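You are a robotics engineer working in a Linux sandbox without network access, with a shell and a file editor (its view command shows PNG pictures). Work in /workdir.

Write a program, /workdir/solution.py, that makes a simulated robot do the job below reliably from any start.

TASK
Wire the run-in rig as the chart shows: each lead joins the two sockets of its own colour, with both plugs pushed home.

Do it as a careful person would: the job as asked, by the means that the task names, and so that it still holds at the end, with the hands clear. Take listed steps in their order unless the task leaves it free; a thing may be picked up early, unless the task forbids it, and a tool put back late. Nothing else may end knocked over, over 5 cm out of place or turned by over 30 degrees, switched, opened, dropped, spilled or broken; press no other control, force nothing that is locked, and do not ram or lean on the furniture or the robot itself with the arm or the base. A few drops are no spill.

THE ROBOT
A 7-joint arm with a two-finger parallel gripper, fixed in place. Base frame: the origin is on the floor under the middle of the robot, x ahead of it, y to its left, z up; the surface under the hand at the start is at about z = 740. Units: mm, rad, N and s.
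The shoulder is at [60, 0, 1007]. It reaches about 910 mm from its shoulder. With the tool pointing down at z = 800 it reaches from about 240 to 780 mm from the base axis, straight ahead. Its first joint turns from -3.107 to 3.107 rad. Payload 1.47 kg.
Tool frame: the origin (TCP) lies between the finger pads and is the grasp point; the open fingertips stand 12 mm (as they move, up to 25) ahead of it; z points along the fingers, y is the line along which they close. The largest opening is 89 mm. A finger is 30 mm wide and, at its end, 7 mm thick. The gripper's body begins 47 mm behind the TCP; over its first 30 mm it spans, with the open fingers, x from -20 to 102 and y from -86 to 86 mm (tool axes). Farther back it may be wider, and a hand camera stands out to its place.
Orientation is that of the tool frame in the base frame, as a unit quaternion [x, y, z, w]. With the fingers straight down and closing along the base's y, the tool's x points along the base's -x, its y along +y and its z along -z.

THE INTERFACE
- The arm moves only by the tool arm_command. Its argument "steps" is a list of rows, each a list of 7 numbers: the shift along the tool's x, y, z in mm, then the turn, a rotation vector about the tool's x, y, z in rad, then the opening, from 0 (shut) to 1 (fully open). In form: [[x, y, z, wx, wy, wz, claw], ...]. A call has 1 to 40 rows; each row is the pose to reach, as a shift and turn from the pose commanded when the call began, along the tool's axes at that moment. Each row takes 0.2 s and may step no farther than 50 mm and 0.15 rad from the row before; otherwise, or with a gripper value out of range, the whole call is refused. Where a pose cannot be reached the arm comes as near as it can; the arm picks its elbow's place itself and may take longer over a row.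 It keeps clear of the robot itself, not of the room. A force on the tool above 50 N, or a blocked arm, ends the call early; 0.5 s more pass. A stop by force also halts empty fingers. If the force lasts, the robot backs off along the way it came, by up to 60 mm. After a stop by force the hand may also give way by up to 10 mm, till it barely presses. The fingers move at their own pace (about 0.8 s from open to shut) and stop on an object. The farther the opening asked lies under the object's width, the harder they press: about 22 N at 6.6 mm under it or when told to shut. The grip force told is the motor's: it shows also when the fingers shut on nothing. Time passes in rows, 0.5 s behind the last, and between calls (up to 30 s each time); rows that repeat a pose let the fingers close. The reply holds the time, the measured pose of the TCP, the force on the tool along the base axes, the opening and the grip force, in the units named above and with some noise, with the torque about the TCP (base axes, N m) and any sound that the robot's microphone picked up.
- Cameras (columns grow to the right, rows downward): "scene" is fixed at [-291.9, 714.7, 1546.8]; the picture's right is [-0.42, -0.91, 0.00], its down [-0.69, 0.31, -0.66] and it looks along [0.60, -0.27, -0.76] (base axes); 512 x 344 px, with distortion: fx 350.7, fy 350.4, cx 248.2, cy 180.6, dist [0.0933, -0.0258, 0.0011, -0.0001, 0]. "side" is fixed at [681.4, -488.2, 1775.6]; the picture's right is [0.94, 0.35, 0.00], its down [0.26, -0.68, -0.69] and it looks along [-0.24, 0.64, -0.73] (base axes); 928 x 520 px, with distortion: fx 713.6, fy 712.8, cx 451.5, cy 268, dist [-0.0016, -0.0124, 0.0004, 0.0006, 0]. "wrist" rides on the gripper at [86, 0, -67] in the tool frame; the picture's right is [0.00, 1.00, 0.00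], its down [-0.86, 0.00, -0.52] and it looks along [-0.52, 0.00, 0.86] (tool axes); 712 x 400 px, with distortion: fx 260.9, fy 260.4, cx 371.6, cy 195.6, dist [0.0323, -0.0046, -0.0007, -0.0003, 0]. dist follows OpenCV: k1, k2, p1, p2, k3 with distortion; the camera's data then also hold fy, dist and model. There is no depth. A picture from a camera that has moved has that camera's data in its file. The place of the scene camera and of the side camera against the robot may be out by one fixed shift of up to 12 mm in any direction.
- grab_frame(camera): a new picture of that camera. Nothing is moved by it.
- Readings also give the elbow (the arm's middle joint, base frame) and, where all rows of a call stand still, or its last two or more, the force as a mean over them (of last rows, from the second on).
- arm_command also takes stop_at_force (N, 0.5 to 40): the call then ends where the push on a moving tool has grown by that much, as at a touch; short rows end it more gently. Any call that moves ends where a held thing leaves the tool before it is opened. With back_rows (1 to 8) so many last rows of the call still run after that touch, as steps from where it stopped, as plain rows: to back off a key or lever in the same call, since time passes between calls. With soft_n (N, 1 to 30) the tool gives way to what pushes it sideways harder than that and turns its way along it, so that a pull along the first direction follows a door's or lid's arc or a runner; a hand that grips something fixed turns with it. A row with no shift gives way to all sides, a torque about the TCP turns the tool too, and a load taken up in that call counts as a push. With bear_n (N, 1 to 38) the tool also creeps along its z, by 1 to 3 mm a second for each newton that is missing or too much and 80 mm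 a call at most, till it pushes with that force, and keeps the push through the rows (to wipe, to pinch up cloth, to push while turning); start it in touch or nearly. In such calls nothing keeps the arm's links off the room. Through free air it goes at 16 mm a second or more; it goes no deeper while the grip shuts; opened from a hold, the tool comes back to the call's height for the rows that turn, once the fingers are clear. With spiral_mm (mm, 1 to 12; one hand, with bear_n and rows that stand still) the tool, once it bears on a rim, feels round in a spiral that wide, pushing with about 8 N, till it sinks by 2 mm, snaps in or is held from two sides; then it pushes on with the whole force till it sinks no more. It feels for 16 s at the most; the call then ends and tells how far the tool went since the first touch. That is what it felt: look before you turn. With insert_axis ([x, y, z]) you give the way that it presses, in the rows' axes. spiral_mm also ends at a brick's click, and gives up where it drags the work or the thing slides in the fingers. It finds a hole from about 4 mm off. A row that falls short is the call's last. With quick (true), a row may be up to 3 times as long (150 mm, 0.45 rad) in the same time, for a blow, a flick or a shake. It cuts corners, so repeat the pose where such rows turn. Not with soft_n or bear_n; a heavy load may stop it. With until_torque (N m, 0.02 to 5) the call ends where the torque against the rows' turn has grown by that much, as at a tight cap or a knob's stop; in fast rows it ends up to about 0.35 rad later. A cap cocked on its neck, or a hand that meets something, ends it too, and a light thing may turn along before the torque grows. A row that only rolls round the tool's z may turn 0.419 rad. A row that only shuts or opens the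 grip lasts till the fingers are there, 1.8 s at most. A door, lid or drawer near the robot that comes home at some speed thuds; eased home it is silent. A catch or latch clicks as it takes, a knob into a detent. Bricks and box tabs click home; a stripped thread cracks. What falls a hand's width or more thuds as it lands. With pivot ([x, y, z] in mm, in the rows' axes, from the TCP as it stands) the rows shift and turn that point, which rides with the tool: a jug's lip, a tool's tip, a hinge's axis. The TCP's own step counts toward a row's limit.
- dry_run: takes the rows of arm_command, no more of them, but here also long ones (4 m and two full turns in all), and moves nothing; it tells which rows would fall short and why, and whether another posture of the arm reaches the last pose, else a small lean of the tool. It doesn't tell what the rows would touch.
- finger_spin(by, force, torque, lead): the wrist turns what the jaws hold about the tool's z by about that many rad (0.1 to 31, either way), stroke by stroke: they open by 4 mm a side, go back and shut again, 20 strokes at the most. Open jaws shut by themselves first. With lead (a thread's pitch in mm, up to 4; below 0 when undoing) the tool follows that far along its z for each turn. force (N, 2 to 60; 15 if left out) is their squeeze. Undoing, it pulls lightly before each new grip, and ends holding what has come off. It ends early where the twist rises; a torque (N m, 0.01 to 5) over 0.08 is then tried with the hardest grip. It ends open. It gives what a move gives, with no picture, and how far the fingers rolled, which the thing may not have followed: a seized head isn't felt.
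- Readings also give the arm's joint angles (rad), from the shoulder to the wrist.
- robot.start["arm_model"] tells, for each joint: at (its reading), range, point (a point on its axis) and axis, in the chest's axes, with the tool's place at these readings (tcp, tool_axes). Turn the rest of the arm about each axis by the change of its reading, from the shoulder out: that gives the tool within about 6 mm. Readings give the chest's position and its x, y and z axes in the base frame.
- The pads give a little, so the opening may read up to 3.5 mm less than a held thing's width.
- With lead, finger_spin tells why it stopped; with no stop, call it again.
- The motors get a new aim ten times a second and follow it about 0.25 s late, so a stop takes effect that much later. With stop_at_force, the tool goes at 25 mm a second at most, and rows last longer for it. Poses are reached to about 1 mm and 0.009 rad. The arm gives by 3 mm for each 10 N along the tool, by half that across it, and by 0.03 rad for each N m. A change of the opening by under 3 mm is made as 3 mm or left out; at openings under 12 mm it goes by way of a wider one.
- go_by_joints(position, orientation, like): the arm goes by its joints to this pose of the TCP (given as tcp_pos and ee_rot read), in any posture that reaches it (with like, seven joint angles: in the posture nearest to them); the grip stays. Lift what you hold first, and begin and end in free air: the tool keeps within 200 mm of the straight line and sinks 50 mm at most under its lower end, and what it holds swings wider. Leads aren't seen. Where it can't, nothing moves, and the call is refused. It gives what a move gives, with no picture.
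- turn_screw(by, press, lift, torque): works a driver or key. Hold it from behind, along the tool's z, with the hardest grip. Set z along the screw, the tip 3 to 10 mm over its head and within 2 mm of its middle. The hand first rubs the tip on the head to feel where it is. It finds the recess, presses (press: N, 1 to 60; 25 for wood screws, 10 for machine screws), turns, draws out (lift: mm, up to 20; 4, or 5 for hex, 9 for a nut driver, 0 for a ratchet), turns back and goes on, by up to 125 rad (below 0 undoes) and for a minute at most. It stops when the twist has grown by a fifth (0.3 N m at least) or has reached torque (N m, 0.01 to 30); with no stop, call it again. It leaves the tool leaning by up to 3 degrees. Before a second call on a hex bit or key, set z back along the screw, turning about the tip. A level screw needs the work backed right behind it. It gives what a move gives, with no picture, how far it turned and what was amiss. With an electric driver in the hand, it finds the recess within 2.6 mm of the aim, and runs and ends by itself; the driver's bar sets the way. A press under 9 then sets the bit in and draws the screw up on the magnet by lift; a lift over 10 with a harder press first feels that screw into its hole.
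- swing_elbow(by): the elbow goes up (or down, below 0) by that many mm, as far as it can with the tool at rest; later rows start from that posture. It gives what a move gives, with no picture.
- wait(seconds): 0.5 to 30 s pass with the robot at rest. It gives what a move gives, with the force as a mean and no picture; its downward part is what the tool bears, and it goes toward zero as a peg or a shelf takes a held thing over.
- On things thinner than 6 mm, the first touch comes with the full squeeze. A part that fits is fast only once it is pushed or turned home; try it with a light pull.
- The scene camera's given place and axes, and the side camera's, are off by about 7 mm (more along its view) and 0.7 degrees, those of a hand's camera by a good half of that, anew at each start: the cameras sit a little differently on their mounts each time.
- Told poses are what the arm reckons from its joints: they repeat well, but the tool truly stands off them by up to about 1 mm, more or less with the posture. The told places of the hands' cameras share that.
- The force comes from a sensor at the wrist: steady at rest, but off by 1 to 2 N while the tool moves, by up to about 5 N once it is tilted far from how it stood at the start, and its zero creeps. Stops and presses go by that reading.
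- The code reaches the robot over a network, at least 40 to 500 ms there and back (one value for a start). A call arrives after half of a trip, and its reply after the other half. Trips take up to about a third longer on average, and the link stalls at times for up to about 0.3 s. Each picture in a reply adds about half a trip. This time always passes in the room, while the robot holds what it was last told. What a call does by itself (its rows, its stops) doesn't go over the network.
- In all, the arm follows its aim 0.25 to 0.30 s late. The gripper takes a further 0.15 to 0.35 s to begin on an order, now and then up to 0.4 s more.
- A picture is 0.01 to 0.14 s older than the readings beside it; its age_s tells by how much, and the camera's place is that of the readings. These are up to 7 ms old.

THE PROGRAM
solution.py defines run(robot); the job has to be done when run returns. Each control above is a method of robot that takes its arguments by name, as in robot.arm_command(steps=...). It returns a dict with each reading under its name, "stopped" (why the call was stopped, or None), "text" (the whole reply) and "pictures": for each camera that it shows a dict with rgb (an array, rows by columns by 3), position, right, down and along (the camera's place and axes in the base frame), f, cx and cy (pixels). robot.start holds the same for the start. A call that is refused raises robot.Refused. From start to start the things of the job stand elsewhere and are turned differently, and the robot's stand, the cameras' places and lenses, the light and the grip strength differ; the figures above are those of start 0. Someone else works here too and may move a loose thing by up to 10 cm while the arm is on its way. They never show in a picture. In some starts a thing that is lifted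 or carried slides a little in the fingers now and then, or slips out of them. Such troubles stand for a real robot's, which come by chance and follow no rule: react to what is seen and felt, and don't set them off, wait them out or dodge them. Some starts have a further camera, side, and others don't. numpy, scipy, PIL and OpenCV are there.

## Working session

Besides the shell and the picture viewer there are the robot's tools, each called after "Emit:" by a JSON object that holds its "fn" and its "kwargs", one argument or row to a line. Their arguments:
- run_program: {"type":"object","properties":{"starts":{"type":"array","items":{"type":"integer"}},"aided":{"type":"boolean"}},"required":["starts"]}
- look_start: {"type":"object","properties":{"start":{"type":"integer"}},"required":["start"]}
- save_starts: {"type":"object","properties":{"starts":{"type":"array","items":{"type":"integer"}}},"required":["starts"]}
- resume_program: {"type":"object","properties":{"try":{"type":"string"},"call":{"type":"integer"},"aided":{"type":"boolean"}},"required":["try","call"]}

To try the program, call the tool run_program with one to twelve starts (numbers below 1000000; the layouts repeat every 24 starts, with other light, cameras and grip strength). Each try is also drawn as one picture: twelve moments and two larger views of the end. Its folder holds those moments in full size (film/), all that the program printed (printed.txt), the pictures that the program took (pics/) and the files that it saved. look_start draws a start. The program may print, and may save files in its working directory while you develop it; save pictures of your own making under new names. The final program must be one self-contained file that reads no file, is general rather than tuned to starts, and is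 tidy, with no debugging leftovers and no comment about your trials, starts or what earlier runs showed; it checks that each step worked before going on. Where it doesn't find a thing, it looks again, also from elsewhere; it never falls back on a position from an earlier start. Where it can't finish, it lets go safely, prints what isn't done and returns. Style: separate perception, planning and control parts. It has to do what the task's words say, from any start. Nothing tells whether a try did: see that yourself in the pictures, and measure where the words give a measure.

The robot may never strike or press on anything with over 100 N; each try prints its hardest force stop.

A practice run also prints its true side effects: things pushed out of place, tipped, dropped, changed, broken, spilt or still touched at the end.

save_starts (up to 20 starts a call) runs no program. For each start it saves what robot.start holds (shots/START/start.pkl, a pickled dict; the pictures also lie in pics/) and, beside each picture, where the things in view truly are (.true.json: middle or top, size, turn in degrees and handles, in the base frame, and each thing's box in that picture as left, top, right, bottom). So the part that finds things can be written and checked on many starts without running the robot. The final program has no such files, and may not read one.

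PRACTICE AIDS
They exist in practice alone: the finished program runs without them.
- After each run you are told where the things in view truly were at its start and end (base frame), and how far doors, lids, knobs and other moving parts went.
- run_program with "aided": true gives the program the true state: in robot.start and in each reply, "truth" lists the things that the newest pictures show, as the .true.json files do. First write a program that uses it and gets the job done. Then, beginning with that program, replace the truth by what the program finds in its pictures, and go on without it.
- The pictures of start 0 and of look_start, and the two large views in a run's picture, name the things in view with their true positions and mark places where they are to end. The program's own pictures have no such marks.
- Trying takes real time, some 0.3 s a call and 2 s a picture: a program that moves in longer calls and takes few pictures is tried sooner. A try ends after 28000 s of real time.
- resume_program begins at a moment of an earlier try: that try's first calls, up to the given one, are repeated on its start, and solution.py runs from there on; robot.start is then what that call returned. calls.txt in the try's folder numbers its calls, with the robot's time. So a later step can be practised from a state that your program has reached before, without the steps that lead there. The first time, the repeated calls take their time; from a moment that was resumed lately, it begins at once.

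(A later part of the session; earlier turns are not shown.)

Emit:
{"fn": "run_program", "kwargs": {
  "starts": [651,652,653,654],
  "aided": false
}}

```text
start 651: the program ran to its end; ended at 3050 s after 1152 calls; force stops 0; side effects: none; picture: runs/050_start651/film.png
truly, at the start (base frame, mm): red lead middle [66.0, 434.0, 742.0]; red plug middle [88.0, 543.0, 746.0], turned -43.0 degrees; red plug middle [173.0, 464.0, 747.0], turned -42.0 degrees; black lead middle [160.0, 475.0, 743.0]; black plug middle [181.0, 585.0, 746.0], turned -42.0 degrees; black plug middle [267.0, 506.0, 746.0], turned -42.0 degrees; yellow lead middle [275.0, 386.0, 743.0]; yellow plug middle [319.0, 489.0, 746.0], turned -54.0 degrees; yellow plug middle [387.0, 394.0, 746.0], turned -54.0 degrees; green lead middle [351.0, 226.0, 743.0]; green plug middle [391.0, 331.0, 746.0], turned -52.0 degrees; green plug middle [463.0, 240.0, 746.0], turned -52.0 degrees; blue lead middle [447.0, 119.0, 743.0]; blue plug middle [508.0, 213.0, 746.0], turned -64.0 degrees; blue plug middle [559.0, 109.0, 746.0], turned -64.0 degrees
truly, at the end (base frame, mm): red lead middle [161.0, 522.0, 745.0]; red plug middle [207.0, 367.0, 747.0], turned -148.0 degrees; red plug middle [78.0, 658.0, 748.0], turned 12.0 degrees; black lead middle [243.0, 443.0, 763.0]; black plug middle [182.0, 501.0, 752.0], turned -101.0 degrees; black plug middle [353.0, 506.0, 786.0], turned -45.0 degrees; yellow lead middle [419.0, 317.0, 767.0]; yellow plug middle [423.0, 437.0, 786.0], turned -45.0 degrees; yellow plug middle [534.0, 325.0, 786.0], turned -45.0 degrees; green lead middle [442.0, 293.0, 766.0]; green plug middle [449.0, 411.0, 786.0], turned -45.0 degrees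; green plug middle [561.0, 299.0, 786.0], turned -45.0 degrees; blue lead middle [471.0, 262.0, 772.0]; blue plug middle [475.0, 385.0, 786.0], turned -45.0 degrees; blue plug middle [587.0, 273.0, 786.0], turned -45.0 degrees
Trying again: a black plug is not where it was seen
Trying again: a black plug is not where it was seen
Trying again: missed a black plug
Trying again: a black plug is not where it was seen
Trying again: a black plug is not where it was seen
Trying again: a black plug is not where it was seen
Trying again: a plug slipped out of the fingers
Trying again: missed a black plug
Trying again: missed a black plug
Trying again: a black plug is not where it was seen
Trying again: a black plug is not where it was seen
Trying again: a black plug is not where it was seen
Trying again: a black plug is not where it was seen
Trying again: a black plug is not where it was seen
Trying again: a black plug is not where it was seen
Trying again: a black plug is not where it was seen
Trying again: a black plug is not where it was seen
Trying again: a black plug is not where it was seen
Trying again: a black plug is not where it was seen
Trying again: a black plug is not where it was seen
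Trying again: a black plug is not where it was seen
Trying again: a black plug is not where it was seen
Trying again: a black plug is not where it was seen
Trying again: missed a black plug
Trying again: missed a black plug
Trying again: missed a black plug
Not done: red socket 1 of 10 has no plug; black socket 2 of 10 has no plug; red socket 3 of 10 has no plug

start 652: the program ran to its end; ended at 848 s after 324 calls; force stops 0; side effects: none; picture: runs/050_start652/film.png
truly, at the start (base frame, mm): red lead middle [207.0, 352.0, 743.0]; red plug middle [255.0, 453.0, 746.0], turned -57.0 degrees; red plug middle [320.0, 352.0, 747.0], turned -60.0 degrees; black lead middle [349.0, 331.0, 743.0]; black plug middle [329.0, 441.0, 746.0], turned -21.0 degrees; black plug middle [437.0, 399.0, 746.0], turned -21.0 degrees; yellow lead middle [539.0, 183.0, 743.0]; yellow plug middle [548.0, 279.0, 746.0], turned -28.0 degrees; yellow plug middle [651.0, 225.0, 746.0], turned -28.0 degrees; green lead middle [541.0, 24.0, 743.0]; green plug middle [531.0, 136.0, 746.0], turned -26.0 degrees; green plug middle [635.0, 85.0, 746.0], turned -26.0 degrees; blue lead middle [743.0, 15.0, 743.0]; blue plug middle [809.0, 105.0, 746.0], turned -68.0 degrees; blue plug middle [853.0, -2.0, 746.0], turned -68.0 degrees
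truly, at the end (base frame, mm): red lead middle [361.0, 365.0, 772.0]; red plug middle [387.0, 472.0, 786.0], turned -45.0 degrees; red plug middle [469.0, 391.0, 786.0], turned -45.0 degrees; black lead middle [388.0, 339.0, 770.0]; black plug middle [413.0, 446.0, 786.0], turned -45.0 degrees; black plug middle [495.0, 365.0, 786.0], turned -45.0 degrees; yellow lead middle [548.0, 190.0, 773.0]; yellow plug middle [564.0, 296.0, 786.0], turned -45.0 degrees; yellow plug middle [676.0, 184.0, 786.0], turned -45.0 degrees; green lead middle [584.0, 160.0, 771.0]; green plug middle [702.0, 158.0, 786.0], turned -45.0 degrees; green plug middle [590.0, 270.0, 786.0], turned -45.0 degrees; blue lead middle [608.0, 123.0, 775.0]; blue plug middle [616.0, 243.0, 786.0], turned -45.0 degrees; blue plug middle [728.0, 132.0, 786.0], turned -45.0 degrees
All ten plugs are home.

start 653: the program ran to its end; ended at 779 s after 315 calls; force stops 0; side effects: none; picture: runs/050_start653/film.png
truly, at the start (base frame, mm): red lead middle [169.0, 402.0, 742.0]; red plug middle [177.0, 513.0, 746.0], turned -35.0 degrees; red plug middle [271.0, 446.0, 746.0], turned -35.0 degrees; black lead middle [249.0, 499.0, 743.0]; black plug middle [279.0, 585.0, 746.0], turned -45.0 degrees; black plug middle [361.0, 503.0, 746.0], turned -45.0 degrees; yellow lead middle [424.0, 240.0, 744.0]; yellow plug middle [466.0, 343.0, 746.0], turned -53.0 degrees; yellow plug middle [536.0, 251.0, 747.0], turned -54.0 degrees; green lead middle [489.0, 240.0, 743.0]; green plug middle [528.0, 346.0, 746.0], turned -51.0 degrees; green plug middle [600.0, 255.0, 746.0], turned -52.0 degrees; blue lead middle [692.0, 55.0, 743.0]; blue plug middle [675.0, 165.0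, 746.0], turned -22.0 degrees; blue plug middle [782.0, 121.0, 746.0], turned -22.0 degrees
truly, at the end (base frame, mm): red lead middle [329.0, 469.0, 768.0]; red plug middle [352.0, 579.0, 786.0], turned -45.0 degrees; red plug middle [433.0, 497.0, 786.0], turned -45.0 degrees; black lead middle [349.0, 466.0, 774.0]; black plug middle [378.0, 552.0, 786.0], turned -45.0 degrees; black plug middle [459.0, 471.0, 786.0], turned -45.0 degrees; yellow lead middle [521.0, 282.0, 772.0]; yellow plug middle [529.0, 402.0, 786.0], turned -45.0 degrees; yellow plug middle [640.0, 290.0, 786.0], turned -45.0 degrees; green lead middle [547.0, 256.0, 770.0]; green plug middle [555.0, 376.0, 786.0], turned -45.0 degrees; green plug middle [667.0, 264.0, 786.0], turned -45.0 degrees; blue lead middle [573.0, 229.0, 774.0]; blue plug middle [581.0, 349.0, 786.0], turned -45.0 degrees; blue plug middle [693.0, 238.0, 786.0], turned -45.0 degrees
All ten plugs are home.

start 654: the program ran to its end; ended at 766 s after 309 calls; force stops 0; side effects: none; picture: runs/050_start654/film.png
truly, at the start (base frame, mm): red lead middle [194.0, 585.0, 743.0]; red plug middle [156.0, 690.0, 746.0], turned -11.0 degrees; red plug middle [270.0, 668.0, 746.0], turned -11.0 degrees; black lead middle [301.0, 428.0, 743.0]; black plug middle [292.0, 539.0, 746.0], turned -27.0 degrees; black plug middle [396.0, 487.0, 746.0], turned -27.0 degrees; yellow lead middle [440.0, 243.0, 743.0]; yellow plug middle [488.0, 344.0, 746.0], turned -57.0 degrees; yellow plug middle [552.0, 246.0, 746.0], turned -57.0 degrees; green lead middle [346.0, 205.0, 740.0]; green plug middle [385.0, 309.0, 746.0], turned -52.0 degrees; green plug middle [457.0, 217.0, 747.0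], turned -52.0 degrees; blue lead middle [680.0, 52.0, 743.0]; blue plug middle [711.0, 160.0, 746.0], turned -47.0 degrees; blue plug middle [790.0, 75.0, 746.0], turned -47.0 degrees
truly, at the end (base frame, mm): red lead middle [326.0, 471.0, 772.0]; red plug middle [352.0, 578.0, 786.0], turned -45.0 degrees; red plug middle [433.0, 497.0, 786.0], turned -45.0 degrees; black lead middle [353.0, 445.0, 770.0]; black plug middle [378.0, 552.0, 786.0], turned -45.0 degrees; black plug middle [460.0, 471.0, 786.0], turned -45.0 degrees; yellow lead middle [522.0, 282.0, 769.0]; yellow plug middle [529.0, 402.0, 786.0], turned -45.0 degrees; yellow plug middle [641.0, 290.0, 786.0], turned -45.0 degrees; green lead middle [547.0, 256.0, 774.0]; green plug middle [555.0, 375.0, 786.0], turned -45.0 degrees; green plug middle [667.0, 264.0, 786.0], turned -45.0 degrees; blue lead middle [573.0, 230.0, 772.0]; blue plug middle [581.0, 349.0, 786.0], turned -45.0 degrees; blue plug middle [693.0, 238.0, 786.0], turned -45.0 degrees
All ten plugs are home.
```

View /workdir/runs/050_start651/film.png

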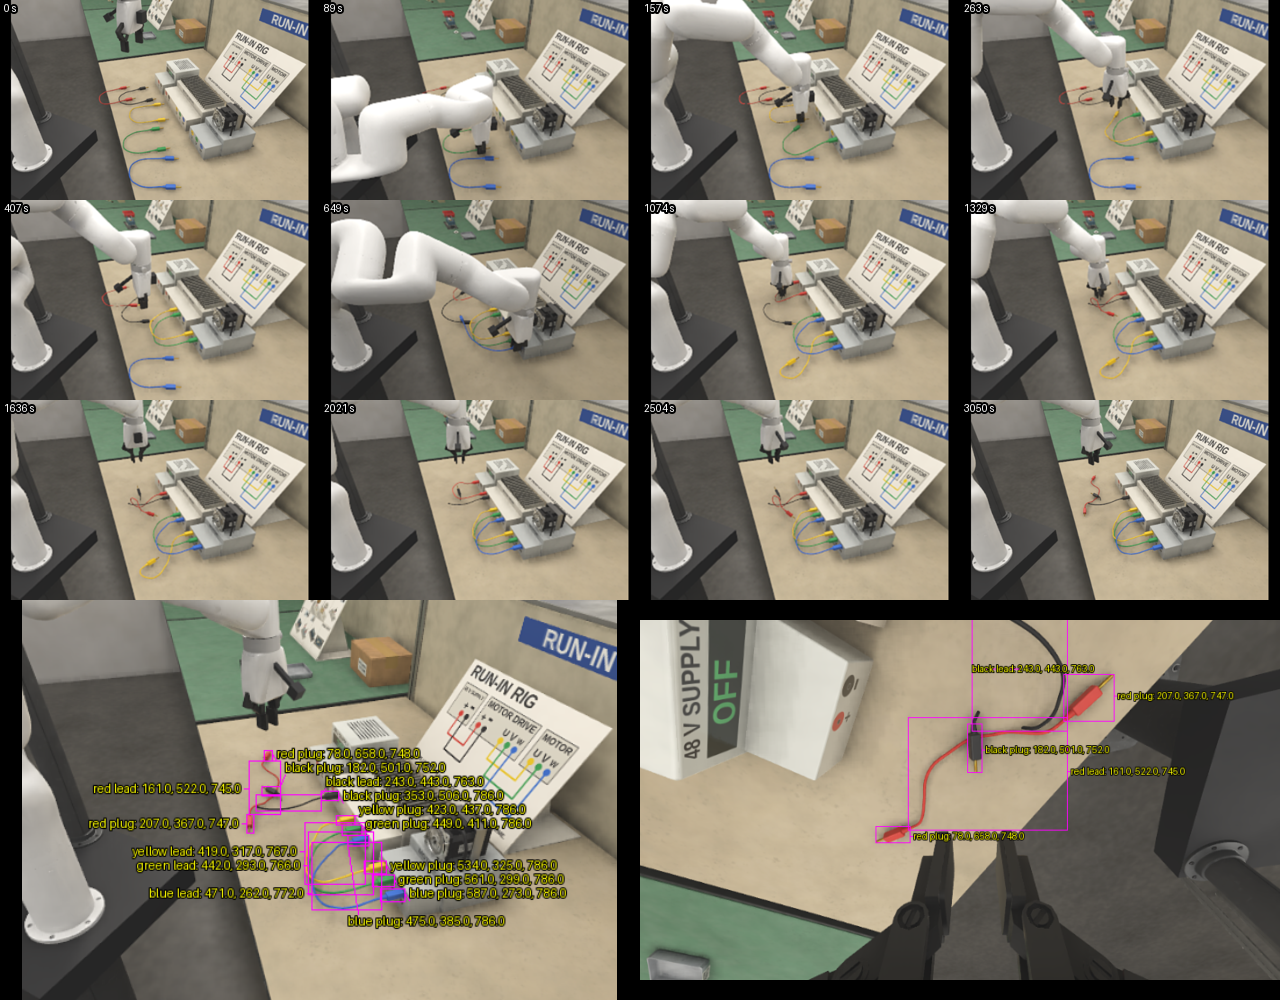

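```bash
cd /workdir && kill $(cat tmp/mem.pid) 2>/dev/null; cmp solution.py tmp/solution_final_046.py && echo same; sort -t= -k2 -n tmp/mem.log | head -2; tail -1 tmp/mem.log
```

```text
same
03:57:42 avail=1697 python3.13:594 python3.13:534 python3.13:507 python3.13:477 process_api:18 
03:57:47 avail=1697 python3.13:594 python3.13:534 python3.13:507 python3.13:477 process_api:18 
04:15:21 avail=3151 python3.13:517 python3.13:17 process_api:15 python3.13:15 bash:4 
```

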